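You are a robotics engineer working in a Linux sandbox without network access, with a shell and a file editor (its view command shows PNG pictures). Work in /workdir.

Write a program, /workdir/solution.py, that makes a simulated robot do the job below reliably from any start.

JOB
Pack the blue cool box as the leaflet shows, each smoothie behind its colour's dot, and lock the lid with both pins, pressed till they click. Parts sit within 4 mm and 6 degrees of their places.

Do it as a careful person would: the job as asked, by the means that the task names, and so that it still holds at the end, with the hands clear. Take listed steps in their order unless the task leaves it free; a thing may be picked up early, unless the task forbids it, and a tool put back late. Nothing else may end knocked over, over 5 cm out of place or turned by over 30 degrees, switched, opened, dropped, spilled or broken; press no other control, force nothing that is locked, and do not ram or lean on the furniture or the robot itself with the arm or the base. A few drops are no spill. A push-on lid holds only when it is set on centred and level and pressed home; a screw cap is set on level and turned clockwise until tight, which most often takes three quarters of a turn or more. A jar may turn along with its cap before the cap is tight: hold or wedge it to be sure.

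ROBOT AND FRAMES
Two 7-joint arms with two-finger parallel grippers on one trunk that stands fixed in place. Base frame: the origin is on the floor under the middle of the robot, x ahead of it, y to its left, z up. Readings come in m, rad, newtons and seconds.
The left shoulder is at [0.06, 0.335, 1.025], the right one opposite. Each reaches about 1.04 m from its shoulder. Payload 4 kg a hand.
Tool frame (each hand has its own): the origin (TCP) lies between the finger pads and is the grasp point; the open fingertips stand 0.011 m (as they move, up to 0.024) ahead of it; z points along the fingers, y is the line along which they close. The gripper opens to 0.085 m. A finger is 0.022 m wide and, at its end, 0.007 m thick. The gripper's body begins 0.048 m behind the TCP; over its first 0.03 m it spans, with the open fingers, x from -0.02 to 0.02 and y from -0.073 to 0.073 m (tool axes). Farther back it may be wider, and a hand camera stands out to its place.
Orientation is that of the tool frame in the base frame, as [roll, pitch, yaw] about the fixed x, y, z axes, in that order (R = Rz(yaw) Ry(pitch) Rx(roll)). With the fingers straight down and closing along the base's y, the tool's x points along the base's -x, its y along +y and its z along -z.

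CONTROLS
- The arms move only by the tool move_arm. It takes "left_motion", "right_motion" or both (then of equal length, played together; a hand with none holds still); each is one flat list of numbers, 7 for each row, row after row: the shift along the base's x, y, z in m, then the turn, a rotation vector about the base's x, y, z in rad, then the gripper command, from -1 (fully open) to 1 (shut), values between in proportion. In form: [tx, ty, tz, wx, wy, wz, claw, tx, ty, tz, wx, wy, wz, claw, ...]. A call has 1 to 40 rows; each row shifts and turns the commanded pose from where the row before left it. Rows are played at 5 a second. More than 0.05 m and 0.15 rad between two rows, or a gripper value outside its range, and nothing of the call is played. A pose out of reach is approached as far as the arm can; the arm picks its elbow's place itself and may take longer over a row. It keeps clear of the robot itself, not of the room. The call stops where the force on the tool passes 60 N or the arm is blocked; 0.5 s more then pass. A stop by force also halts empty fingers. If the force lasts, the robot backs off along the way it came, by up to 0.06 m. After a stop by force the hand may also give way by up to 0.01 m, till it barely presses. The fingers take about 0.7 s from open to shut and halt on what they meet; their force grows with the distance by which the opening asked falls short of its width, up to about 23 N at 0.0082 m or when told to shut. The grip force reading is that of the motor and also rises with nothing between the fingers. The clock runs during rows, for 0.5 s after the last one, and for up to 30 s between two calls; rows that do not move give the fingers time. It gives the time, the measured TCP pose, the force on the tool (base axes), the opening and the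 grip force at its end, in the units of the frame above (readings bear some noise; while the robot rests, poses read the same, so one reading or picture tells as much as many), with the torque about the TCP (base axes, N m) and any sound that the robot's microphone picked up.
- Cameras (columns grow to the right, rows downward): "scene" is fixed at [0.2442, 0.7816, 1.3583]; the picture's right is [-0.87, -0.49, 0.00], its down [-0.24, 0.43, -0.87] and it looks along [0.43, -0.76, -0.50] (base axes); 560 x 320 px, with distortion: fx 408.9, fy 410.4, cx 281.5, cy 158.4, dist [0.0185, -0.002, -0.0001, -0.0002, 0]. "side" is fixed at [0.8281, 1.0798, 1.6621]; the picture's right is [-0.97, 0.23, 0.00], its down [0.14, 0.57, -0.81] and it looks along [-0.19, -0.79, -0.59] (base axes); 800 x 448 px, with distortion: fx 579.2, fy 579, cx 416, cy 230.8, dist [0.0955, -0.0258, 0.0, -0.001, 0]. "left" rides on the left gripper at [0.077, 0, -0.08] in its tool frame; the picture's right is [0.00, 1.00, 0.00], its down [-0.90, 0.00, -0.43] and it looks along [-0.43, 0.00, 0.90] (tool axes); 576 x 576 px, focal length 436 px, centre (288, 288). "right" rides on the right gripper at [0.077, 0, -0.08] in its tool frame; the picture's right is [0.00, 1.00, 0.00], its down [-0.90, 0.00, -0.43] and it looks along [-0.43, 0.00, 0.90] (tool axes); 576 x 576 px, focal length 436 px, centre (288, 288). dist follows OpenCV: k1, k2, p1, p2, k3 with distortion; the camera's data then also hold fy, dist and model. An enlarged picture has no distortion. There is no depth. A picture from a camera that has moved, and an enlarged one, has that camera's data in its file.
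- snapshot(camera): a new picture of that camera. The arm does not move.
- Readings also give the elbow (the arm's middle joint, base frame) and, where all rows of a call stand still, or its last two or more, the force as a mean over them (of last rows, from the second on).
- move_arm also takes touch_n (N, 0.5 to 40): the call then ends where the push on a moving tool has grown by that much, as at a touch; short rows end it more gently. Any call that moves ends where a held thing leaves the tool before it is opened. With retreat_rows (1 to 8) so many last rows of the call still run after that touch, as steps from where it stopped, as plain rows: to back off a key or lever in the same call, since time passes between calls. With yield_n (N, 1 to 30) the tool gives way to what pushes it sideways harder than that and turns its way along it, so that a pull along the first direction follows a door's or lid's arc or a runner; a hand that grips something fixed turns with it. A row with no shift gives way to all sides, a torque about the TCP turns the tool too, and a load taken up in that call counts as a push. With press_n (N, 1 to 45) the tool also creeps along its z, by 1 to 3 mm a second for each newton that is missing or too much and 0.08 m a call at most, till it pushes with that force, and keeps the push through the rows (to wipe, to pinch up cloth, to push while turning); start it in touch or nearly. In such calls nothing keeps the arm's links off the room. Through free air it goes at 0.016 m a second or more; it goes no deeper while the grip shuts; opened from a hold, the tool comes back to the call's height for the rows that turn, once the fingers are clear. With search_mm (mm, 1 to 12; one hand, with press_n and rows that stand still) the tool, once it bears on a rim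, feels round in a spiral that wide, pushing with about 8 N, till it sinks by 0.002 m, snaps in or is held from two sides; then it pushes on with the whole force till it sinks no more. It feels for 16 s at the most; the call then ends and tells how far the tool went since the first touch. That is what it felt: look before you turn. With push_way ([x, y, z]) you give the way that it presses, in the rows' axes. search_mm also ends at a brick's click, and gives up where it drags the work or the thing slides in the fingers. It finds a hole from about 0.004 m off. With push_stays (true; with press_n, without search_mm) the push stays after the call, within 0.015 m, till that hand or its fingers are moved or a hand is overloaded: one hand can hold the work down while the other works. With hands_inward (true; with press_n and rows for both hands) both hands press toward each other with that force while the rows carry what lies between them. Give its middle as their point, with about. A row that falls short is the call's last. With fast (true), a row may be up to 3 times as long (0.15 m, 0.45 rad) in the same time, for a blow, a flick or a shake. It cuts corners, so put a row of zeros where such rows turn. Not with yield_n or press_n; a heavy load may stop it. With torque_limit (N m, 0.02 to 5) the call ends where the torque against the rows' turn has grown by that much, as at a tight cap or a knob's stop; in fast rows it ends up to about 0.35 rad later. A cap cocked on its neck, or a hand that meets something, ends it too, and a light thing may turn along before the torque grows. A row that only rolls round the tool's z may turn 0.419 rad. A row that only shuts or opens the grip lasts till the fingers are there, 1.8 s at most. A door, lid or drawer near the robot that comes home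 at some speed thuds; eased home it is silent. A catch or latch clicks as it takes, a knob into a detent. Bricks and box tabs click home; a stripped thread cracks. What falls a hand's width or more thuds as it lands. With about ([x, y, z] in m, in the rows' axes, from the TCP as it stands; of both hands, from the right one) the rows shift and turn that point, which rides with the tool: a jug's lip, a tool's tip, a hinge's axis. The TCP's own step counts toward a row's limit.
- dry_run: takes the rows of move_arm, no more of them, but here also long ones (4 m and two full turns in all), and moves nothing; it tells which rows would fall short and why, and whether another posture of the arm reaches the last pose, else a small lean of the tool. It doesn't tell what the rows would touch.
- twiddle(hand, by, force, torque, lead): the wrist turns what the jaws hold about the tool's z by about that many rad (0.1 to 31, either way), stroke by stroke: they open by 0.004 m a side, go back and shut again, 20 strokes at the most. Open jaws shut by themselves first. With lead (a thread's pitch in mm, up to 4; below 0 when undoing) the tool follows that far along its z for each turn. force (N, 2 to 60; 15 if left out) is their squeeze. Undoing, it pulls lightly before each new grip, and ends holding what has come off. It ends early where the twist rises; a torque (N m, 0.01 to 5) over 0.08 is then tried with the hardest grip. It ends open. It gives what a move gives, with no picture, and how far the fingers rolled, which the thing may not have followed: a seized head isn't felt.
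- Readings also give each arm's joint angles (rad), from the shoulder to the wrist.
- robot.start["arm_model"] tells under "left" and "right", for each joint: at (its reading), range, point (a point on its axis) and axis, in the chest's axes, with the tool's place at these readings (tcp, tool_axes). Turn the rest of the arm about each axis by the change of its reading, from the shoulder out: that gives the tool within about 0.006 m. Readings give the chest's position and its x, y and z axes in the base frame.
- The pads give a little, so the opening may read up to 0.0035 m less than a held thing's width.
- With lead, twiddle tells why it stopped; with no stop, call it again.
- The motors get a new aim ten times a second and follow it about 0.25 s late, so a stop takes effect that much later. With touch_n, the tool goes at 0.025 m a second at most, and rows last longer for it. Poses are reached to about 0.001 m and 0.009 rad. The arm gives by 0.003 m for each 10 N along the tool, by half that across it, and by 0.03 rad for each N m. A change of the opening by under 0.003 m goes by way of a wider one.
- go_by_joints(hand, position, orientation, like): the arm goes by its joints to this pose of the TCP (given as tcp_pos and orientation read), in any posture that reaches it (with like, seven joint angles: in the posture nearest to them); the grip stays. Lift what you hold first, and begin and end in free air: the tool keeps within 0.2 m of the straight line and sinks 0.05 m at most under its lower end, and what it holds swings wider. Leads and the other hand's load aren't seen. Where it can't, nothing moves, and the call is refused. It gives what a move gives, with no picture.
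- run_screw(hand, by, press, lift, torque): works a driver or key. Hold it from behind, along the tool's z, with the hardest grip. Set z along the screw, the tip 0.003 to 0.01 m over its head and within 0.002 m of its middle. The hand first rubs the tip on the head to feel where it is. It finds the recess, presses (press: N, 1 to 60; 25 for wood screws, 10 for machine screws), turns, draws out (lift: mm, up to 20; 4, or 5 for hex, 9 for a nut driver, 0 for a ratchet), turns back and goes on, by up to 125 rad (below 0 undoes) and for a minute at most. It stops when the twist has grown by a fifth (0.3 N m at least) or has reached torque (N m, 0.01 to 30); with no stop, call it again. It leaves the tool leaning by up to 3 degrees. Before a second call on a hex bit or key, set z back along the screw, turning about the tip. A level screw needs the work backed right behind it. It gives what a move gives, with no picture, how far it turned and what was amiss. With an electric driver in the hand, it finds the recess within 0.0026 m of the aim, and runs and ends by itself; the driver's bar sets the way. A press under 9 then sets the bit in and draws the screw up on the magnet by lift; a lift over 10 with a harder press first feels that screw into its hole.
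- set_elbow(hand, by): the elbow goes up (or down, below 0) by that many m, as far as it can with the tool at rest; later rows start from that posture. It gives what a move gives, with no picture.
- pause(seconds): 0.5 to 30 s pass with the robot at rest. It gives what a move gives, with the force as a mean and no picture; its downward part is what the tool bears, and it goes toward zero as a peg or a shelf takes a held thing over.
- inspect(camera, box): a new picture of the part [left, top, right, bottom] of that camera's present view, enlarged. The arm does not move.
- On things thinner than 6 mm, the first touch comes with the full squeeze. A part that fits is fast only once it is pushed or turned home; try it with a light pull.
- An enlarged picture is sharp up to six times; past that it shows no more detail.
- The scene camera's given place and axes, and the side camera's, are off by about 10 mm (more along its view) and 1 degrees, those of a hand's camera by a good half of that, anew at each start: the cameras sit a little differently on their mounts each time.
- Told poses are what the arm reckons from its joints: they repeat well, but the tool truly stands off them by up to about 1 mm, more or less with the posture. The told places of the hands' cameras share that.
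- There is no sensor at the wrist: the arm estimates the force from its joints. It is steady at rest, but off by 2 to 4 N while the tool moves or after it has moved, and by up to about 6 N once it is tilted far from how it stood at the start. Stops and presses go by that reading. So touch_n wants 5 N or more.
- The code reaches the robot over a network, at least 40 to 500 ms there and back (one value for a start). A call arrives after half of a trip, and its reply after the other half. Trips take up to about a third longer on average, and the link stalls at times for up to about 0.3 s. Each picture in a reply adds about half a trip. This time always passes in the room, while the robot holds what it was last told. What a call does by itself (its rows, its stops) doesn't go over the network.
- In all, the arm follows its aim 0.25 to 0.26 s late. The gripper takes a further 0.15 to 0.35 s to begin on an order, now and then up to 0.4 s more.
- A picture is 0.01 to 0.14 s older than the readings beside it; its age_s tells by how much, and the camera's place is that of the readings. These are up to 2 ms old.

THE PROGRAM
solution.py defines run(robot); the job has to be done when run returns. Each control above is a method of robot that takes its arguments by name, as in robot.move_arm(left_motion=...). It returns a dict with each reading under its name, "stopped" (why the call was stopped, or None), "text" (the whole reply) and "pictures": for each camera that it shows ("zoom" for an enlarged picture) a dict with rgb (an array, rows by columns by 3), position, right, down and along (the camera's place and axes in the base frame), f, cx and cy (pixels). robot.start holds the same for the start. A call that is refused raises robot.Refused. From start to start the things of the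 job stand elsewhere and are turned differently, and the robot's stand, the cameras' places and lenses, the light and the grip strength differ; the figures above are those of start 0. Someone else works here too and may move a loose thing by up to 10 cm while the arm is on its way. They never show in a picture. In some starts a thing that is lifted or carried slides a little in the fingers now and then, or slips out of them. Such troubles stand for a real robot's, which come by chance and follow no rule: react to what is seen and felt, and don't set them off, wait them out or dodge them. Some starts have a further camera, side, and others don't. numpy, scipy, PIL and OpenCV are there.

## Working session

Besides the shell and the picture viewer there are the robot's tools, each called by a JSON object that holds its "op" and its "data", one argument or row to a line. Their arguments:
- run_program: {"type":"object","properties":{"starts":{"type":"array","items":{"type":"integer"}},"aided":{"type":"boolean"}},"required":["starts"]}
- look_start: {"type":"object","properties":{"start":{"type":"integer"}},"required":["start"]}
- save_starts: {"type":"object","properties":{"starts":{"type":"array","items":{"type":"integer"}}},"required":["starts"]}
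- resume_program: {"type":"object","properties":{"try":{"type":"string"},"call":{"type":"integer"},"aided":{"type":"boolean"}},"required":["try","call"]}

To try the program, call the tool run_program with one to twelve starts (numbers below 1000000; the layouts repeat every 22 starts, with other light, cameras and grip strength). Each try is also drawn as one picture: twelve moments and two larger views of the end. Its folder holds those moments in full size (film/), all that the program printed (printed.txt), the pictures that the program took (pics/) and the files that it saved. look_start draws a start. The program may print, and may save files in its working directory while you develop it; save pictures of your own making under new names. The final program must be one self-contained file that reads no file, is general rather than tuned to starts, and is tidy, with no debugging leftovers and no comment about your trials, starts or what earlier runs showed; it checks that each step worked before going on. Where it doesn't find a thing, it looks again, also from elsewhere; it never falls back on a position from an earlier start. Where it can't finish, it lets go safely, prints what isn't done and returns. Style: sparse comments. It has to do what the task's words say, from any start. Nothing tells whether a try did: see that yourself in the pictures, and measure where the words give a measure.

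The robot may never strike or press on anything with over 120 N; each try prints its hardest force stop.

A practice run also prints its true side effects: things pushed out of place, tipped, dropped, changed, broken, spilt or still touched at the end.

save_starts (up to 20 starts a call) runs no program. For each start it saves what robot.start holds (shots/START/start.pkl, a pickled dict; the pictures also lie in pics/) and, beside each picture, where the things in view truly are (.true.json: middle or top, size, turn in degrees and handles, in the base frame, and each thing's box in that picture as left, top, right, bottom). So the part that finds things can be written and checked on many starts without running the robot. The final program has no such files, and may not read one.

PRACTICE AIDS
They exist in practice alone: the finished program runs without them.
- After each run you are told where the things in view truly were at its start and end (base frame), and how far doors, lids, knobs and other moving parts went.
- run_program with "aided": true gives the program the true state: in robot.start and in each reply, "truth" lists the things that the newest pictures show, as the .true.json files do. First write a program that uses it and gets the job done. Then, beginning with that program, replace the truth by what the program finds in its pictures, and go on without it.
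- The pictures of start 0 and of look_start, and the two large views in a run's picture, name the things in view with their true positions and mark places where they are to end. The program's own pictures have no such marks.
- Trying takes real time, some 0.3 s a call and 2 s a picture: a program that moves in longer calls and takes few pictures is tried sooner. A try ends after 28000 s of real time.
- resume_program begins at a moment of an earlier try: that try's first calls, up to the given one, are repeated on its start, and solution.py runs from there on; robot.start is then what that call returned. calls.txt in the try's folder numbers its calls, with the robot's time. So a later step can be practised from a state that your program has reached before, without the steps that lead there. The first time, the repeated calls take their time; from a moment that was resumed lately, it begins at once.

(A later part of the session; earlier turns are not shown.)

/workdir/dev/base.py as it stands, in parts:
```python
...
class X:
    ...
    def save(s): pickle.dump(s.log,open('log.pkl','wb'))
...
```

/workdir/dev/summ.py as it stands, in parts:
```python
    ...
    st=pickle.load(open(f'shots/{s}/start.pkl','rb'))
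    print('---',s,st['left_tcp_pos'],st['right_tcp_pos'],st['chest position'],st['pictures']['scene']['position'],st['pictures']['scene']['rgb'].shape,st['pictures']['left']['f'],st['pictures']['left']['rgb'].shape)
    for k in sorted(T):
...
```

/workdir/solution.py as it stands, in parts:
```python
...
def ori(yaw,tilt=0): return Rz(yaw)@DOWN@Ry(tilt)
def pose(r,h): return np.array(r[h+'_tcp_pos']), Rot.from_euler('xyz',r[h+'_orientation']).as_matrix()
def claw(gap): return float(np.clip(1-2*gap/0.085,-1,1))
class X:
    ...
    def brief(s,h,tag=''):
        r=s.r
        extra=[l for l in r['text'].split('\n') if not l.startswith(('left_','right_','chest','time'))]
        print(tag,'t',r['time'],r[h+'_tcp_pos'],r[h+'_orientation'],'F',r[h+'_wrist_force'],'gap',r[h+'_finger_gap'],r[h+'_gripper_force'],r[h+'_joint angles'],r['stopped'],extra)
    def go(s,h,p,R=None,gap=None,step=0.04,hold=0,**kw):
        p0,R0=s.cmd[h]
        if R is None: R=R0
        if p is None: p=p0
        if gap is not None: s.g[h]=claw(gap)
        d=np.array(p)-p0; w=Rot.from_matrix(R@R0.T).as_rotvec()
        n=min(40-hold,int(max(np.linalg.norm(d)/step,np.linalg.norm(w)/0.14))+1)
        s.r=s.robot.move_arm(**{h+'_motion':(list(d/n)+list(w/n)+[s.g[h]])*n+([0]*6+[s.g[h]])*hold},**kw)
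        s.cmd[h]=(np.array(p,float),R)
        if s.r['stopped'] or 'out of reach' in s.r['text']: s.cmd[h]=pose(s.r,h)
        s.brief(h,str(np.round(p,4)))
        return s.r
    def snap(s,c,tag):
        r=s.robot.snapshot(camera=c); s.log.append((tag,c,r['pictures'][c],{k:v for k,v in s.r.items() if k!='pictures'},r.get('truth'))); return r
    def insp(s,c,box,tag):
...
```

View /workdir/dev/b.png

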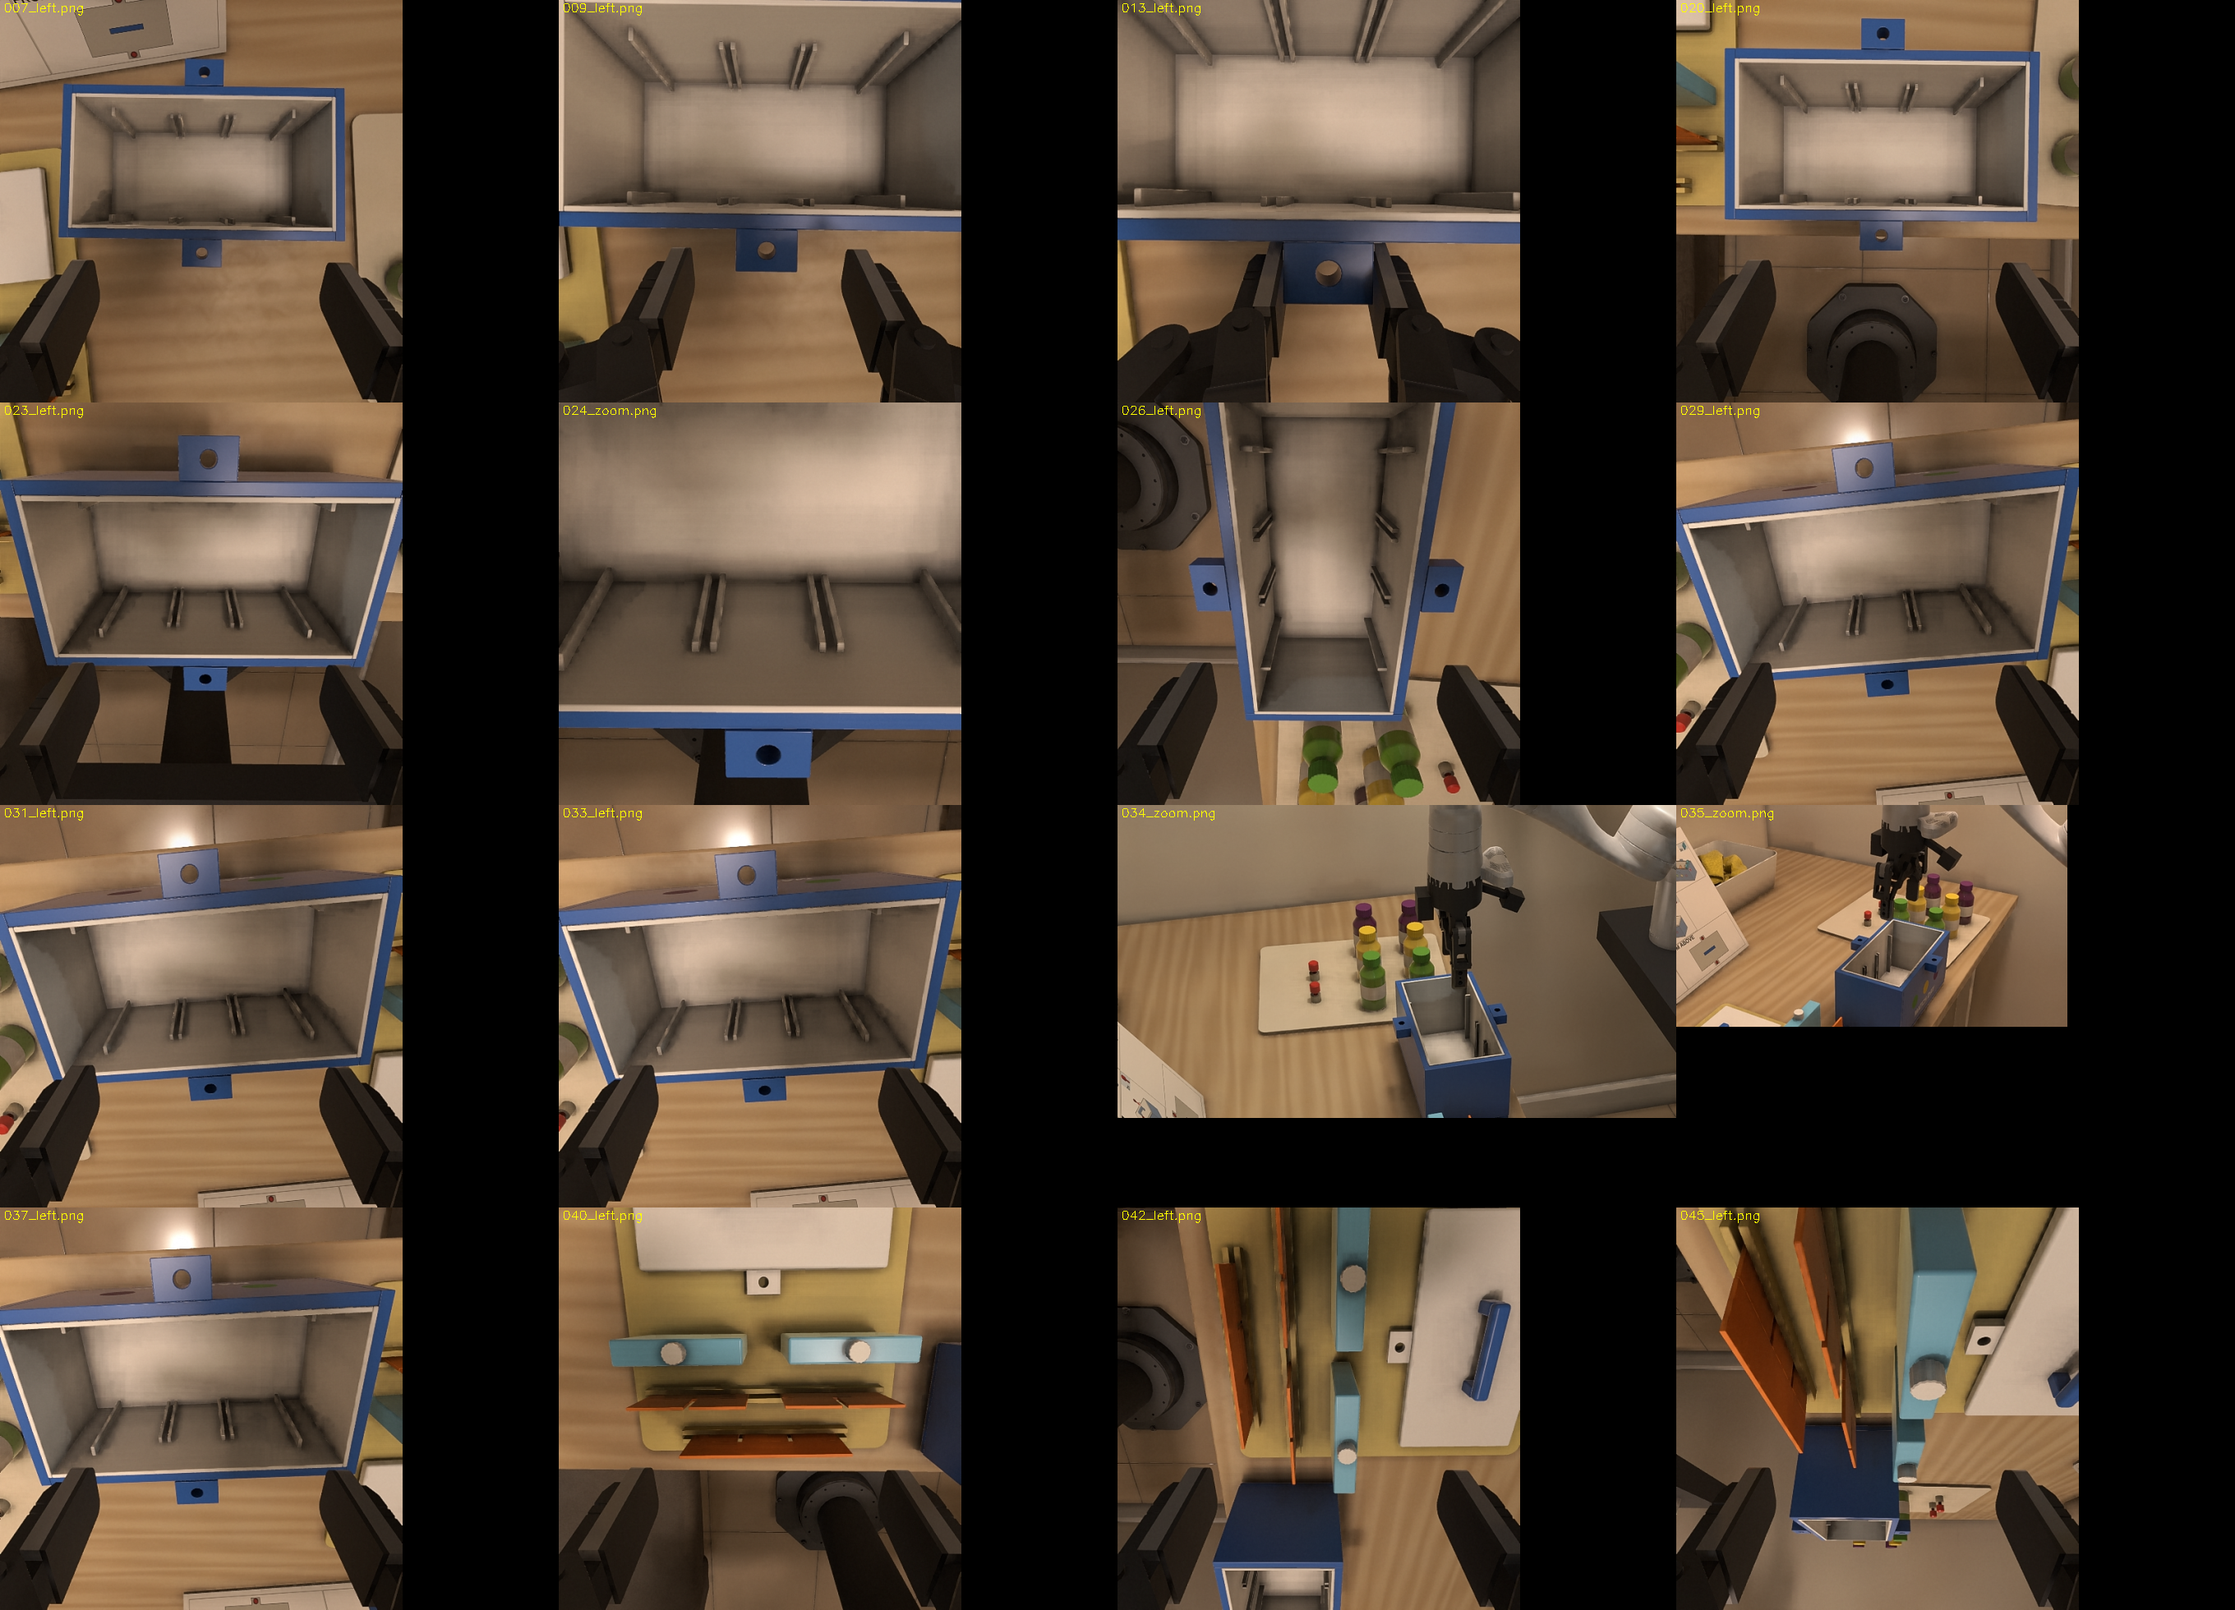

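```bash
cd /workdir && cat > dev/vis.py <<'E'
import numpy as np, cv2, pickle
from scipy.spatial.transform import Rotation as Rot
from scipy.optimize import least_squares
from scipy.ndimage import map_coordinates, gaussian_filter1d
def cam(pic,cal):
    R=np.array([pic['right'],pic['down'],pic['along']]).T
    return pic['position']+R@cal[:3], R@Rot.from_rotvec(cal[3:]).as_matrix()
def proj(pic,cal,P):
    p,R=cam(pic,cal); q=(np.asarray(P)-p)@R
    return q[...,:2]/q[...,2:]*pic['f']+[pic['cx']-.5,pic['cy']-.5]
def ray(pic,cal,uv):
    p,R=cam(pic,cal); uv=np.asarray(uv,float)
    d=np.concatenate([(uv-[pic['cx']-.5,pic['cy']-.5])/pic['f'],np.ones(uv.shape[:-1]+(1,))],-1)@R.T
    return p,d
def onplane(pic,cal,uv,z,n=np.array([0,0,1.])):
    p,d=ray(pic,cal,uv); return p+d*((z-p@n)/(d@n))[...,None]
def rz(a): return Rot.from_rotvec([0,0,a]).as_matrix()
def seg(a,b,n):
    a=np.array(a,float);b=np.array(b,float);t=np.linspace(.08,.92,n)[:,None]
    return a+(b-a)*t, np.tile((b-a)/np.linalg.norm(b-a),(n,1))
def edges(pic,cal,P,T,ch,w):
    uv=proj(pic,cal,P); t=proj(pic,cal,P+1e-4*T)-uv; t/=np.linalg.norm(t,axis=1)[:,None]
    n=np.c_[t[:,1],-t[:,0]]
    s=np.arange(-w,w+.01,.25)
    pts=uv[:,None]+s[None,:,None]*n[:,None]
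    pr=map_coordinates(ch,[pts[...,1],pts[...,0]],order=1,mode='nearest')
    g=gaussian_filter1d(pr,3,axis=1,order=1)*4
    k=(g*np.exp(-.5*(s/w)**2)).argmax(1)
    ok=(g[np.arange(len(k)),k]>4)&(uv.min(1)>3)&(uv.max(1)<572)
    return uv+n*s[k][:,None],n,ok
def draw(pic,cal,lines,sc=2,box=None,col=(0,255,0),gam=0.8):
    im=(255*(pic['rgb'][...,::-1]/255.)**gam).astype(np.uint8)
    im=cv2.resize(im,None,fx=sc,fy=sc,interpolation=cv2.INTER_CUBIC)
    for L in lines:
        uv=(proj(pic,cal,np.array(L))+.5)*sc-.5
        cv2.polylines(im,[np.round(uv*16).astype(np.int32)],False,col,1,cv2.LINE_AA,4)
    if box: im=im[box[1]*sc:box[3]*sc,box[0]*sc:box[2]*sc]
    return im
E
cat > dev/fit1.py <<'E'
import sys; sys.path.insert(0,'dev')
from vis import *
log=pickle.load(open('runs/004_start0/log.pkl','rb'))
D={l[0]:l for l in log}
def model(d):
    ox,oy,ix,iy,lx,ly=d
    S=[]
    c=[(ox,-oy),(ox,oy),(-ox,oy),(-ox,-oy)]
    for i in range(4): S.append(seg(c[i]+(0,),c[(i+1)%4]+(0,),30))
    c=[(ix,-iy),(ix,iy),(-ix,iy),(-ix,-iy)][::-1]
    for i in range(4): S.append(seg(c[i]+(0,),c[(i+1)%4]+(0,),30))
    for s in (1,-1):
        c=[(s*ox,-s*ly),(s*lx,-s*ly),(s*lx,s*ly),(s*ox,s*ly)]
        for i in range(3): S.append(seg(c[i]+(0,),c[i+1]+(0,),6))
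    return np.vstack([s[0] for s in S]),np.vstack([s[1] for s in S])
views=[('top',0),('v180',0),('v270',0),('v90',0),('b90',0),('box_far',1),('lug',1)]
x=np.r_[np.zeros(6),0.582,-0.01,0,0.812,-0.005,np.radians(-6),0.862,.063,.116,.056,.109,.085,.017]
def world(x,k):
    P,T=model(x[13:]); R=rz(x[8+3*k]); return P@R.T+[x[6+3*k],x[7+3*k],x[12]],T@R.T
for w in (25,15,8,4,3,3):
    obs=[]
    for v,k in views:
        pic=D[v][2]; im=pic['rgb'].astype(float); ch=im[...,2]-im[...,0]
        P,T=world(x,k); q,n,ok=edges(pic,x[:6],P,T,ch,w)
        out=np.cross(T,[0,0,1]); face=((pic['position']-P)*out).sum(1)>-0.005
        face[120:240]=False
        obs.append((pic,k,q,n,ok&~face))
    def res(x):
        return np.concatenate([((proj(pic,x[:6],world(x,k)[0])-q)*n).sum(1)[ok] for pic,k,q,n,ok in obs])
    r=least_squares(res,x,loss='soft_l1' if w>8 else 'cauchy',f_scale=max(.5,w/8),x_scale=0.001); x=r.x
    print(w,np.median(abs(r.fun)),np.round(x*1000,1))
for (pic,k,q,n,ok),v in zip(obs,views):
    e=((proj(pic,x[:6],world(x,k)[0])-q)*n).sum(1); print(v,ok.sum(),[round(float(np.median(e[i*30:i*30+30][ok[i*30:i*30+30]])),2) if ok[i*30:i*30+30].sum()>3 else None for i in range(8)])
np.save('dev/x0.npy',x)
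E
python3 dev/fit1.py
```

```text
25 0.22150294545271687 [-3.900e+00 -7.000e-01  4.000e-01 -9.200e+00  1.900e+00 -1.480e+01
  5.818e+02 -1.020e+01  8.200e+00  8.119e+02 -5.000e+00 -1.041e+02
  8.607e+02  6.260e+01  1.153e+02  5.510e+01  1.081e+02  8.500e+01
  1.600e+01]
15 0.21023757677617777 [-4.000e+00 -8.000e-01  5.000e-01 -9.400e+00  1.900e+00 -1.350e+01
  5.818e+02 -1.020e+01  7.400e+00  8.119e+02 -5.000e+00 -1.054e+02
  8.606e+02  6.250e+01  1.153e+02  5.510e+01  1.081e+02  8.490e+01
  1.600e+01]
8 0.23280876297777142 [-4.000e+00 -8.000e-01  5.000e-01 -9.100e+00  1.900e+00 -1.300e+01
  5.818e+02 -1.020e+01  6.900e+00  8.118e+02 -5.000e+00 -1.058e+02
  8.607e+02  6.250e+01  1.152e+02  5.510e+01  1.080e+02  8.490e+01
  1.600e+01]
4 0.22884204806435007 [-4.000e+00 -7.000e-01  4.000e-01 -9.000e+00  2.000e+00 -1.310e+01
  5.818e+02 -1.020e+01  7.000e+00  8.118e+02 -5.000e+00 -1.057e+02
  8.608e+02  6.250e+01  1.152e+02  5.510e+01  1.080e+02  8.490e+01
  1.600e+01]
3 0.24409580593184496 [-4.100e+00 -7.000e-01  4.000e-01 -9.100e+00  2.000e+00 -1.320e+01
  5.818e+02 -1.020e+01  7.100e+00  8.118e+02 -5.000e+00 -1.057e+02
  8.608e+02  6.250e+01  1.152e+02  5.510e+01  1.080e+02  8.490e+01
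  1.600e+01]
3 0.24576581634452838 [-4.000e+00 -7.000e-01  4.000e-01 -9.000e+00  2.000e+00 -1.310e+01
  5.818e+02 -1.020e+01  7.100e+00  8.118e+02 -5.000e+00 -1.057e+02
  8.608e+02  6.250e+01  1.152e+02  5.510e+01  1.080e+02  8.490e+01
  1.600e+01]
('top', 0) 272 [-0.13, 0.25, 0.5, -0.01, 0.24, -0.0, -0.25, -0.0]
('v180', 0) 237 [None, -0.25, -0.5, -0.25, -0.0, 0.25, -0.0, 0.25]
('v270', 0) 197 [-0.25, None, -0.0, -0.51, 0.25, None, 0.25, 0.0]
('v90', 0) 225 [-0.0, 0.25, None, -0.0, -0.0, -0.25, -0.5, -0.0]
('b90', 0) 211 [-0.0, -0.0, None, 0.25, -0.01, -0.0, -0.75, -0.5]
('box_far', 1) 271 [-0.01, -0.01, 0.25, 0.0, 0.25, 0.01, -0.24, 0.24]
('lug', 1) 74 [None, None, 0.5, None, 0.24, None, None, None]
```

```bash
cd /workdir && cat > dev/v2.py <<'E'
import sys; sys.path.insert(0,'dev')
from vis import *
log=pickle.load(open('runs/004_start0/log.pkl','rb'))
D={l[0]:l for l in log}; x=np.load('dev/x0.npy'); cal=x[:6]
def W(P,k): return np.asarray(P,float)/1000@rz(x[8+3*k]).T+[x[6+3*k],x[7+3*k],0.74]
def rect(v,k,o,u,w,ur,wr,sc=5,cal=cal):
    U,V=np.meshgrid(np.arange(ur[0],ur[1],1/sc),np.arange(wr[1],wr[0],-1/sc))
    P=np.array(o)+U[...,None]*u+V[...,None]*w
    uv=proj(D[v][2],cal,W(P,k)).astype(np.float32)
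    im=cv2.remap((255*(D[v][2]['rgb'][...,::-1]/255.)**.7).astype(np.uint8),uv[...,0],uv[...,1],cv2.INTER_CUBIC)
    for a in range(-200,200,10):
        c=int((a-ur[0])*sc); r=int((wr[1]-a)*sc)
        cv2.putText(im,str(a),(c-8,12),0,.35,(0,255,255)); cv2.putText(im,str(a),(0,r+3),0,.35,(0,255,255))
        for b in range(-200,200,10): cv2.circle(im,(c,int((wr[1]-b)*sc)),1,(0,255,0),-1)
    return im
if __name__=='__main__':
    a=rect('v180',0,[-47,0,0],[0,1,0],[0,0,1],(-120,120),(0,125),4)
    b=rect('lug',1,[47,0,0],[0,1,0],[0,0,1],(-120,120),(0,125),4)
    c=rect('v270',0,[0,0,66],[0,1,0],[1,0,0],(-120,120),(-62.5,62.5),4)
    d=rect('lug',1,[0,0,8],[0,1,0],[1,0,0],(-120,120),(-62.5,62.5),4)
    e=rect('lug',1,[0,0,66],[0,1,0],[1,0,0],(-120,120),(-62.5,62.5),4)
    f=rect('v270',0,[0,0,88],[0,1,0],[1,0,0],(-120,120),(-62.5,62.5),4)
    cv2.imwrite('dev/a.png',np.vstack([np.hstack([a,b]),np.hstack([c,d]),np.hstack([e,f])]))
E
python3 dev/v2.py
```

```text
(no output)
```

View /workdir/dev/a.png

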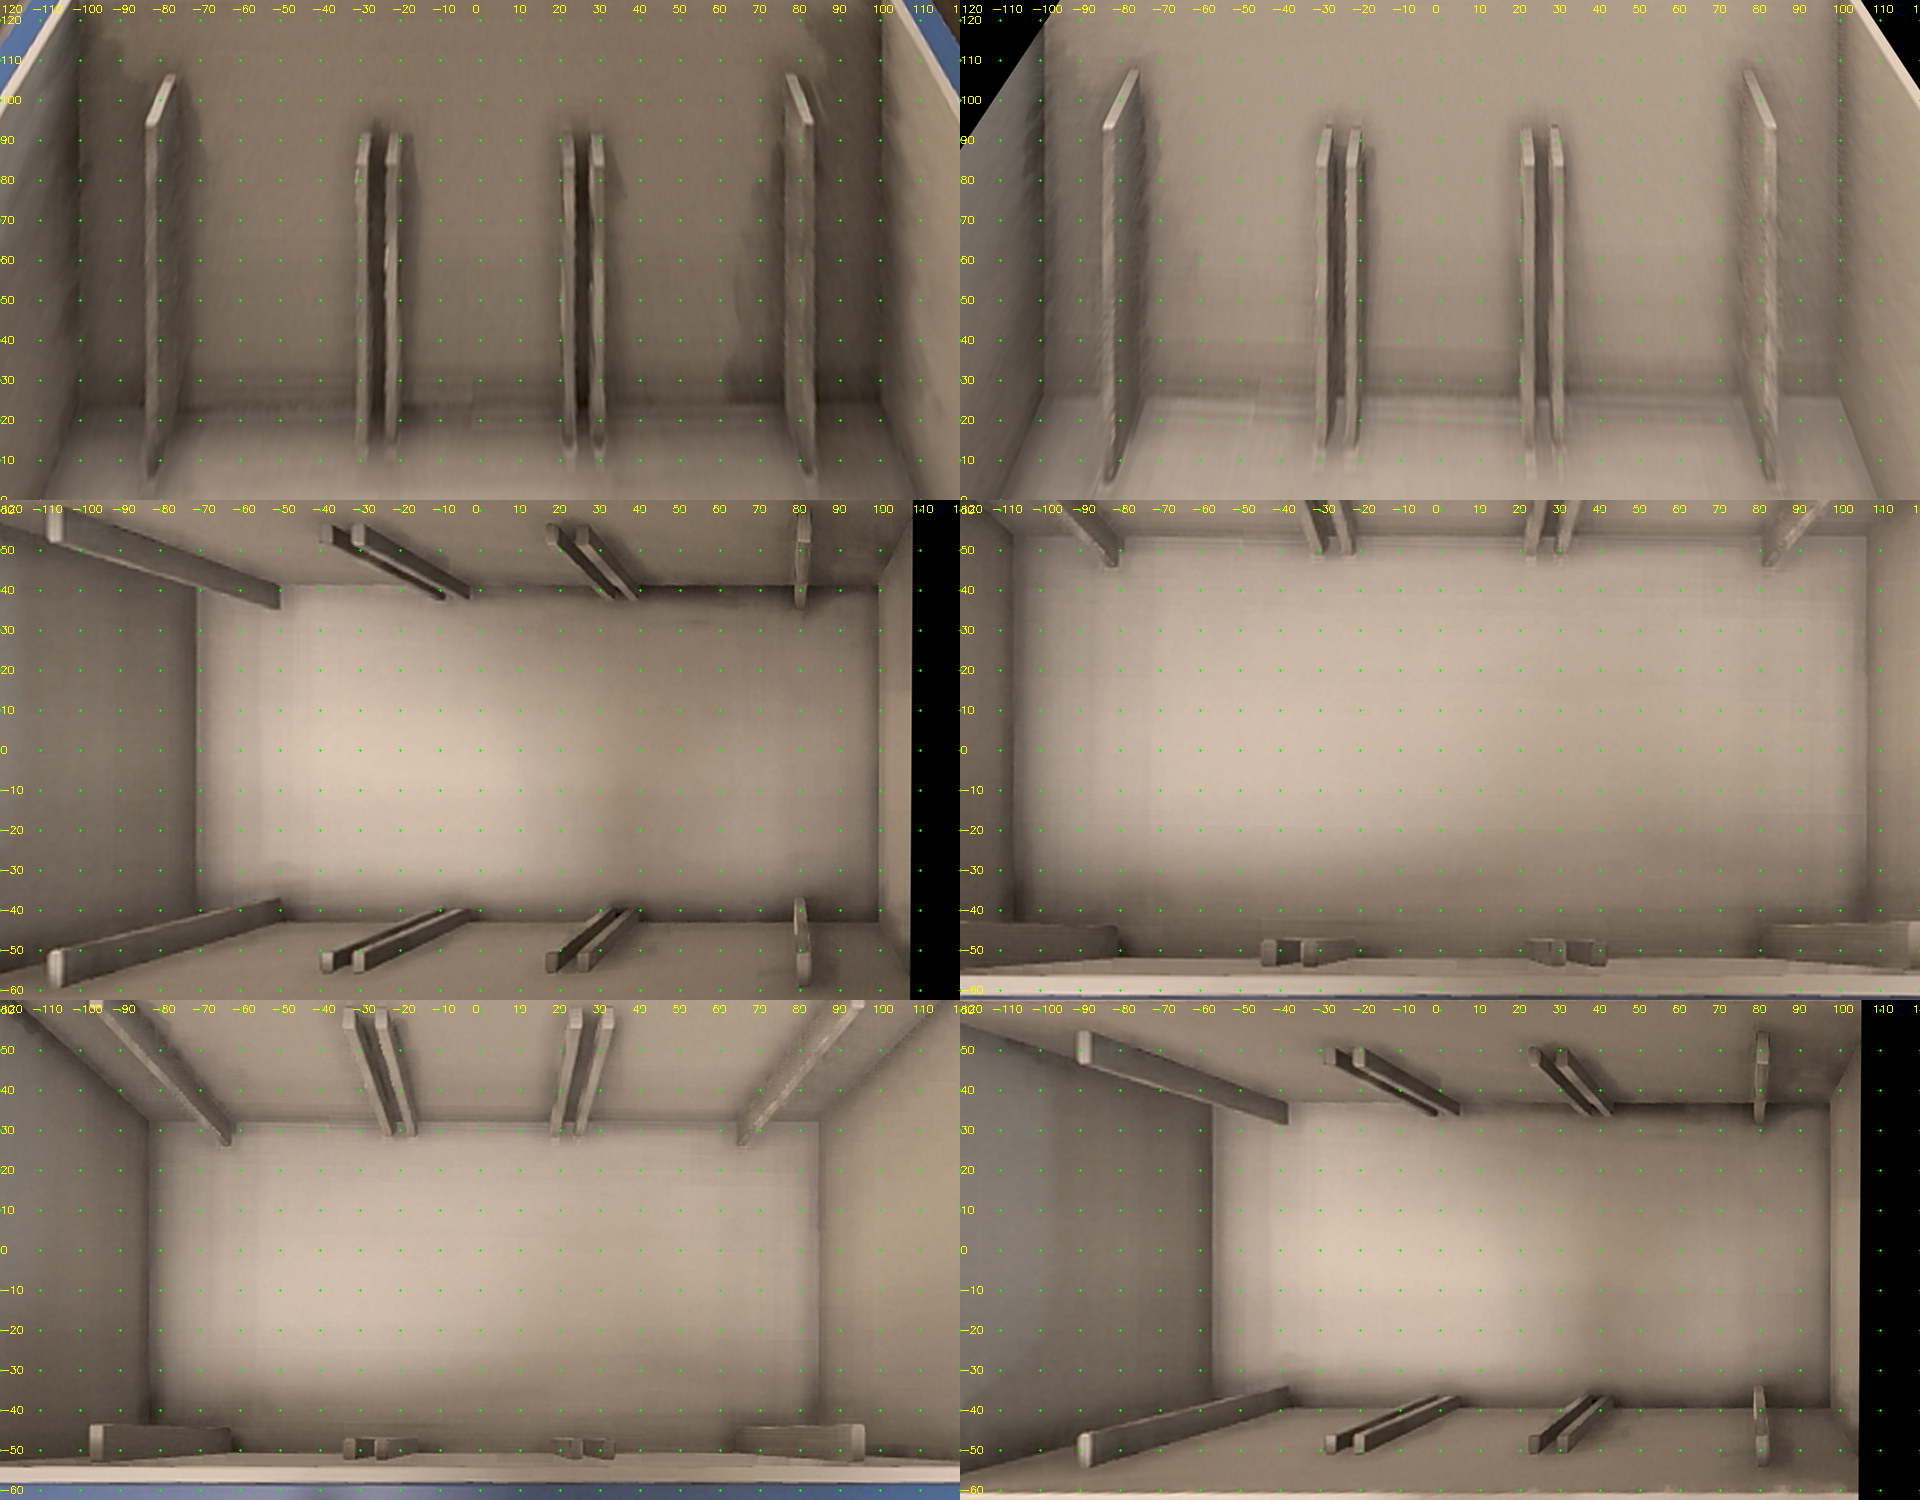

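```bash
cd /workdir && mkdir -p src && cat > src/a_core.py <<'E'
"""Packs the cool box: dividers, ice packs, smoothies, lid and pins, in the leaflet's order."""
import cv2
import numpy as np
from scipy.ndimage import gaussian_filter1d
from scipy.spatial.transform import Rotation

MM = 0.001
DEG = np.pi / 180
UP = np.array([0.0, 0.0, 1.0])

FULL_GAP = 0.085
HAND_LENGTH = 0.31
WRIST_REACH = 0.722
USUAL_TABLE = 0.74

# The box's frame: origin under its middle, x from the dotted side to the back, y along it.
RIM = 0.1215
FLOOR = 0.008
LUG = 0.075
CELL = 0.053
POCKET = 0.0938


class Trouble(Exception):
    pass


def shift(*p):
    T = np.eye(4)
    T[:3, 3] = np.hstack(p)
    return T


def turn(x=0.0, y=0.0, z=0.0):
    T = np.eye(4)
    T[:3, :3] = cv2.Rodrigues(np.array([x, y, z], float))[0]
    return T


def nudge(v):
    return shift(v[:3]) @ turn(*v[3:])


def inv(T):
    out = np.eye(4)
    out[:3, :3] = T[:3, :3].T
    out[:3, 3] = -T[:3, 3] @ T[:3, :3]
    return out


def at(T, points=(0, 0, 0)):
    return np.asarray(points, float) @ T[:3, :3].T + T[:3, 3]


def heading(T):
    return np.arctan2(-T[0, 1], T[1, 1])


def wrap(angle, period=2 * np.pi):
    return (angle + period / 2) % period - period / 2


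def rotvec(T):
    return Rotation.from_matrix(T[:3, :3]).as_rotvec()


def norm(v):
    return np.linalg.norm(v, axis=-1)


def tool(yaw, lean=0.0):
    """Fingers down with the camera on the side that yaw points to; the tips lean that way."""
    return turn(z=yaw) @ turn(x=np.pi) @ turn(y=lean)


def ramp(x, low, high):
    return np.clip((x - low) / (high - low), 0, 1)


COLOURS = {
    'blue': lambda r, g, b: ramp(b - np.maximum(r, g), 0.04, 0.16),
}


class View:
    def __init__(self, picture, arm):
        self.arm = arm
        self.rgb = picture['rgb'].astype(np.float32)
        self.f = picture['f']
        self.centre = np.array([picture['cx'], picture['cy']]) - 0.5
        self.told = shift(picture['position'])
        axes = np.column_stack([picture[k] for k in ('right', 'down', 'along')])
        self.told[:3, :3] = Rotation.from_matrix(axes).as_matrix()
        self.masks = {}

    @property
    def pose(self):
        return self.told @ self.arm.mount

    def mask(self, colour):
        if colour not in self.masks:
            logs = np.log((cv2.GaussianBlur(self.rgb, (0, 0), 0.8) + 4) / (self.arm.white + 4))
            self.masks[colour] = COLOURS[colour](*np.moveaxis(logs, 2, 0)).astype(np.float32)
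        return self.masks[colour]

    def pixels(self, points):
        return points[..., :2] / np.maximum(points[..., 2:], 0.005) * self.f + self.centre

    def project(self, points):
        return self.pixels(at(inv(self.pose), points))

    def on_level(self, uv, z):
        uv = (np.asarray(uv, float) - self.centre) / self.f
        rays = np.concatenate([uv, np.ones_like(uv[..., :1])], -1) @ self.pose[:3, :3].T
        return at(self.pose) + rays * (z - self.pose[2, 3]) / rays[..., 2:]

    def shows(self, uv, margin=3):
        return np.all((uv > margin) & (uv < np.array(self.rgb.shape[1::-1]) - 1 - margin), -1)


def sample(image, uv):
    uv = uv.astype(np.float32)
    return cv2.remap(image, uv[..., 0], uv[..., 1], cv2.INTER_LINEAR, borderMode=cv2.BORDER_REPLICATE)


def strokes(pairs, spacing):
    """Points along line pieces, and the way each runs. The colour lies to the left of a piece."""
    points, ways = [np.zeros((0, 3))], [np.zeros((0, 3))]
    for a, b in pairs:
        n = max(1, int(norm(b - a) / spacing))
        points.append(a + np.outer((np.arange(n) + 0.5) / n, b - a))
        ways.append(np.tile((b - a) / norm(b - a), (n, 1)))
    return np.vstack(points), np.vstack(ways)


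def loop(corners):
    return list(zip(corners, np.roll(corners, -1, 0)))


def rectangle(x, y, z):
    return np.array([[x, -y, z], [x, y, z], [-x, y, z], [-x, -y, z]])


def rim_edges(eye):
    lug = rectangle(0.0112, 0.016, RIM) + [0.0738, 0, 0]
    outer = loop(rectangle(0.0626, 0.1154, RIM))
    for corners in (lug, lug * [-1, -1, 1]):
        outer += [side for k, side in enumerate(loop(corners)) if k != 2]
    outer = [(a, b) for a, b in outer if np.cross(b - a, UP) @ (eye - a) < 0]
    return [('blue', *strokes(outer + loop(rectangle(0.0551, 0.1081, RIM)[::-1]), 0.005))]


def match_edges(view, seen, colour, points, ways, reach):
    """Looks across each model edge for the place where the colour ends."""
    local = at(seen, points)
    uv = view.pixels(local)
    shown = view.shows(uv) & (local[:, 2] > 0.02)
    points, uv, depth = points[shown], uv[shown], local[shown, 2]
    if not len(points):
        return points, uv, uv, 0
    along = view.pixels(at(seen, points + 1e-4 * ways[shown])) - uv
    out = along[:, ::-1] * [-1, 1] / (norm(along)[:, None] + 1e-12)
    window = np.maximum(2.0, reach * view.f / depth)[:, None]
    half = int(2 * window.max()) + 8
    steps = np.arange(-half, half + 1) / 2
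    line = uv[:, None] + steps[None, :, None] * out[:, None]
    slope = 2 * norm(gaussian_filter1d(sample(view.rgb, line), 1.5, axis=1, order=1))
    member = sample(view.mask(colour), line)
    ends = np.roll(member, 4, 1) - np.roll(member, -4, 1)
    peak = (slope >= np.roll(slope, 1, 1)) & (slope > np.roll(slope, -1, 1)) & (slope > 3)
    usable = peak & (ends > 0.4) & (abs(steps) <= window) & view.shows(line)
    score = usable * ends * np.sqrt(slope) * np.exp(-0.5 * (steps / window) ** 2)
    rows = np.flatnonzero(score.max(1) > 0)
    k = score[rows].argmax(1)
    a, b, c = (slope[rows, k + d] for d in (-1, 0, 1))
    found = uv[rows] + out[rows] * (steps[k] + 0.25 * (a - c) / (a - 2 * b + c))[:, None]
    return points[rows], found, out[rows], len(points)


def fit(terms, spread, reaches):
    """Fits small pose changes so that model edges lie on picture edges.

    A term is (view, edges, seen); seen maps the changes to the model's pose in the camera's frame.
    Gives the changes and, for each term, the share of its edge points that agree.
    """
    spread = np.array(spread, float)
    free = np.flatnonzero(spread)
    x = np.zeros(len(free))

    def changes(x):
        full = np.zeros(spread.size)
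        full[free] = x
        return [nudge(v) for v in full.reshape(spread.shape) * spread]

    def errors(x):
        moved = changes(x)
        return np.concatenate([((view.pixels(at(seen(*moved), points)) - found) * out).sum(1)
                               for _, view, seen, points, found, out, _ in matches])

    for reach in reaches:
        matches, scale = [], []
        for k, (view, edges, seen) in enumerate(terms):
            T = seen(*changes(x))
            for colour, points, ways in edges(at(inv(T))):
                matches.append((k, view, seen, *match_edges(view, T, colour, points, ways, reach)))
                scale.append(np.maximum(0.6, 0.25 * reach * view.f / at(T, matches[-1][3])[:, 2]))
        scale = np.concatenate(scale)
        error = errors(x)
        J = np.column_stack([(errors(x + 0.01 * e) - error) / 0.01 for e in np.eye(len(x))])
        for _ in range(5):
            weighted = J.T / (scale ** 2 + error ** 2) / 4
            x = x - np.linalg.solve(weighted @ J + np.eye(len(x)), weighted @ error + x)
            error = errors(x)
    owner = np.concatenate([np.full(len(m[3]), m[0]) for m in matches])
    shown = np.bincount([m[0] for m in matches], [m[6] for m in matches], len(terms))
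    return changes(x), np.bincount(owner[abs(error) < 2 * scale], minlength=len(terms)) / np.maximum(shown, 12)


def spot_box(view, table):
    """A rough pose of the box: where a blue ring with a pale inside lies at the rim's height."""
    cell, half = 0.002, 170
    middle = view.on_level(view.centre, table + RIM)
    grid = np.stack(np.mgrid[-half:half, -half:half, 0:1], -1)[:, :, 0] * cell
    uv = view.project(grid + middle)
    blue = sample(view.mask('blue'), uv) * view.shows(uv)
    patch = grid[half - 70:half + 71, half - 70:half + 71]
    best = (0.0, None)
    for yaw in np.arange(-60, 61, 2) * DEG:
        x, y, _ = np.moveaxis(abs(at(turn(z=-yaw), patch)), 2, 0)
        out = np.maximum(x - 0.055, y - 0.108)
        ring, inside = (out > 0) & (out < 0.008), (out < 0) & (out > -0.012)
        template = (ring / ring.sum() - inside / inside.sum()).astype(np.float32)
        _, score, _, (j, i) = cv2.minMaxLoc(cv2.matchTemplate(blue, template, cv2.TM_CCORR))
        if score > best[0]:
            best = (score, shift(grid[i + 70, j + 70] + middle - RIM * UP) @ turn(z=yaw))
    return best[1] if best[0] > 0.35 else None


class Arm:
    def __init__(self, robot, name):
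        self.robot, self.name = robot, name
        self.side = 1 if name == 'left' else -1
        self.shoulder = np.array([0.06, 0.33 * self.side, 1.025])
        self.reply = robot.start
        self.claw = -1.0
        self.mount = np.eye(4)
        self.white = np.array([200.0, 180.0, 160.0], np.float32)

    def read(self, key):
        return np.array(self.reply[f'{self.name}_{key}'], float)

    @property
    def pose(self):
        T = shift(self.read('tcp_pos'))
        T[:3, :3] = Rotation.from_euler('xyz', self.read('orientation')).as_matrix()
        return T

    @property
    def gap(self):
        return float(self.read('finger_gap'))

    def reaches(self, T):
        return norm(at(T, [0, 0, -HAND_LENGTH]) - self.shoulder) < WRIST_REACH

    def bearing(self, T):
        x, y, _ = at(T, [0, 0, -HAND_LENGTH]) - self.shoulder
        return np.arctan2(y, x)

    def play(self, rows, **options):
        flat = [float(v) for row in rows for v in (*row, self.claw)]
        self.reply = self.robot.move_arm(**{f'{self.name}_motion': flat}, **options)
        return not self.reply['stopped'] and 'out of reach' not in self.reply['text']

    def rows(self, goals, step):
        """Rows through the goals; the hand turns the way that keeps the last joint off its ends."""
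        rows, here = [], self.pose
        middle = self.bearing(here) - self.side * self.read('joint angles')[6]
        yaw = middle + wrap(heading(here) - np.pi - middle)
        for goal in goals:
            spin = self.bearing(goal) + wrap(heading(goal) - np.pi - self.bearing(goal)) - yaw
            tip = rotvec(turn(z=-spin) @ goal @ inv(here))
            way = at(goal) - at(here)
            n = int(max(norm(way) / step, (abs(spin) + norm(tip)) / 0.14)) + 1
            turns = [turn(z=spin * k / n) @ turn(*(tip * k / n)) for k in range(n + 1)]
            rows += [np.r_[way / n, rotvec(b @ inv(a))] for a, b in zip(turns, turns[1:])]
            here, yaw = goal, yaw + spin
        return rows

    def move(self, *goals, step=0.04, gap=None, **options):
        if gap is not None:
            self.claw = 1 - 2 * gap / FULL_GAP
        rows = self.rows(goals, step)
        return all(self.play(rows[k:k + 40], **options) for k in range(0, len(rows), 40))

    def grip(self, gap):
        self.claw = 1 - 2 * min(gap, FULL_GAP) / FULL_GAP
        self.play([np.zeros(6)] * 2)

    def look(self, points=None):
        """A picture, enlarged to the given points if there are any."""
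        if points is None:
            return View(self.robot.snapshot(camera=self.name)['pictures'][self.name], self)
        first = View(self.robot.start['pictures'][self.name], self)
        camera = self.pose @ inv(Arm(self.robot, self.name).pose) @ first.pose
        uv = first.pixels(at(inv(camera), points))
        size = first.rgb.shape[0]
        half = int(np.clip(np.ptp(uv, axis=0).max() / 2, size / 12, size / 2))
        u, v = np.clip((uv.min(0) + uv.max(0)) / 2, half, size - half).astype(int).tolist()
        reply = self.robot.inspect(camera=self.name, box=[u - half, v - half, u + half, v + half])
        return View(reply['pictures']['zoom'], self)


def aimed(point, distance, facing):
    """The tool pose, turned like facing, whose camera has the point in the middle of its picture."""
    ahead = np.array([0.077, 0, -0.08]) + distance * np.array([-0.432, 0, 0.902])
    return shift(point - at(facing, ahead)) @ facing
E
cat > dev/wrap.py <<'E'

import pickle as _pk, traceback as _tb, time as _tm
class _Log:
    def __init__(s, robot):
        s._r=robot; s.start=robot.start; s.Refused=robot.Refused; s.log=[]; s.n=0; s.last=robot.start; s.tag=''; s.truth=robot.start.get('truth')
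    def __getattr__(s,name):
        f=getattr(s._r,name)
        def call(**kw):
            r=f(**kw); s.n+=1
            if r.get('truth'): s.truth=r['truth']
            if name in('snapshot','inspect'):
                pic=list(r['pictures'].values())[0]
                s.log.append(dict(n=s.n,tag=s.tag,cam=kw['camera'],pic={k:v for k,v in pic.items() if k!='rgb'},read={k:v for k,v in s.last.items() if k not in('pictures','arm_model','truth','text')},truth=r.get('truth')))
                print(f'   #{s.n} pic{len(s.log)-1} {kw["camera"]} {s.tag}')
            elif name!='dry_run':
                s.last=r
                h='left' if 'left_motion' in kw or kw.get('hand')=='left' else 'right'
                extra=[l for l in r['text'].split('\n') if not l.startswith(('left_','right_','chest','time')) and 'joints allow' not in l]
                print(f'   #{s.n} {h[0]} t',r['time'],r[h+'_tcp_pos'],r[h+'_orientation'],'F',r[h+'_wrist_force'],'gap',r[h+'_finger_gap'],{k:v for k,v in kw.items() if 'motion' not in k} or '',r['stopped'] or '',extra or '')
            return r
        return call
_run=run
NOTES=[]
def run(robot):
    L=_Log(robot)
    try: _run(L)
    except Exception: print(_tb.format_exc())
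    finally:
        _pk.dump((L.log,NOTES),open('log.pkl','wb')); print('\n'*3+' '*3000+'end')
E
cat > dev/collect1.py <<'E'

def calibrate(arm, groups, table):
    terms=[]; boxes=[]
    for k,views in enumerate(groups):
        B=spot_box(views[0],table); boxes.append(B)
        for v in views:
            terms.append((v,rim_edges,lambda m,h,*d,v=v,B=B,k=k: inv(v.told@m)@h@B@d[k]))
    ch,share=fit(terms,[[.005]*3+[.012]*3,[0,0,.02,0,0,0]]+[[.02,.02,0,0,0,.1]]*len(groups),[.02,.015,.01,.006,.003,.0015,.001])
    arm.mount=ch[0]; B=ch[1]@boxes[-1]@ch[-1]
    print('CAL',arm.name,np.round(at(ch[0])*1000,2),np.round(rotvec(ch[0])*1000,1),np.round(at(B)*1000,1),round(heading(B)/DEG,2),np.round(share,2))
    NOTES.append(('cal',arm.name,ch[0],B))
    return B
def run(robot):
    L,R=Arm(robot,'left'),Arm(robot,'right')
    def look(a,tag,pts=None):
        robot.tag=tag; return a.look(pts)
    R.move(shift(np.array([.42,-.33,1.08])-at(R.pose))@R.pose)
    R.move(aimed([.67,-.32,.78],.36,tool(0,25*DEG))); look(R,'surveyR')
    L.move(aimed([.79,0,.86],.34,tool(-20*DEG,40*DEG))); v=look(L,'far0')
    B=spot_box(v,.74); c=at(B,[0,0,RIM]); far=[v]
    for roll in (-70,70):
        L.move(aimed(c,.30,tool(-20*DEG,35*DEG)@turn(z=roll*DEG))); far.append(look(L,'far'))
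    B=calibrate(L,[far],.74)
    G=shift(-.078,0,.113)@tool(0,25*DEG)@shift(0,0,-.012)
    L.move(shift(0,0,.06)@B@G,gap=.06); look(L,'lug')
    L.move(B@G,step=.015); L.grip(0)
    B=shift(.6,-.02,B[2,3])
    L.move(B@G,step=.015); L.grip(.06)
    c=at(B,[0,0,RIM]); near=[]
    L.move(shift(0,0,.08)@L.pose,aimed(c,.25,tool(0,25*DEG)),gap=.085); near.append(look(L,'near'))
    L.move(aimed(c,.24,tool(90*DEG,0))); near.append(look(L,'near'))
    L.move(aimed(c,.24,tool(-90*DEG,10*DEG))); near.append(look(L,'near'))
    calibrate(L,[near],.74)
    B=calibrate(L,[far,near],.74)
    L.move(aimed([.68,.28,.78],.38,tool(0,25*DEG))); look(L,'surveyL')
    L.move(aimed([.60,.28,.78],.30,tool(0,30*DEG))); look(L,'surveyL2')
    L.move(aimed([.77,.28,.77],.25,tool(0,55*DEG))); look(L,'lid')
    L.move(aimed(c+[0,0,.02],.48,tool(125*DEG,-30*DEG)))
    corners=at(B,np.vstack([rectangle(.09,.13,0.02),rectangle(.07,.12,.22)]))
    look(L,'obsL',corners)
    near=[]
    R.move(aimed(c,.25,tool(0,25*DEG)),gap=.085); near.append(look(R,'near'))
    R.move(aimed(c,.24,tool(90*DEG,10*DEG))); near.append(look(R,'near'))
    R.move(aimed(c,.24,tool(-90*DEG,0))); near.append(look(R,'near'))
    calibrate(R,[near],.74)
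    R.move(aimed(c+[0,0,.02],.48,tool(-125*DEG,-30*DEG))); near.append(look(R,'obsR',corners))
    calibrate(R,[near],.74)
    R.move(aimed([.63,-.32,.80],.28,tool(0,70*DEG))); look(R,'bottleside')
    R.move(aimed([.77,-.3,.77],.24,tool(0,45*DEG))); look(R,'pins',np.array([[.74,-.36,.75],[.8,-.24,.79]]))
E
cat src/a_core.py dev/collect1.py dev/wrap.py > solution.py
```

```text
(no output)
```

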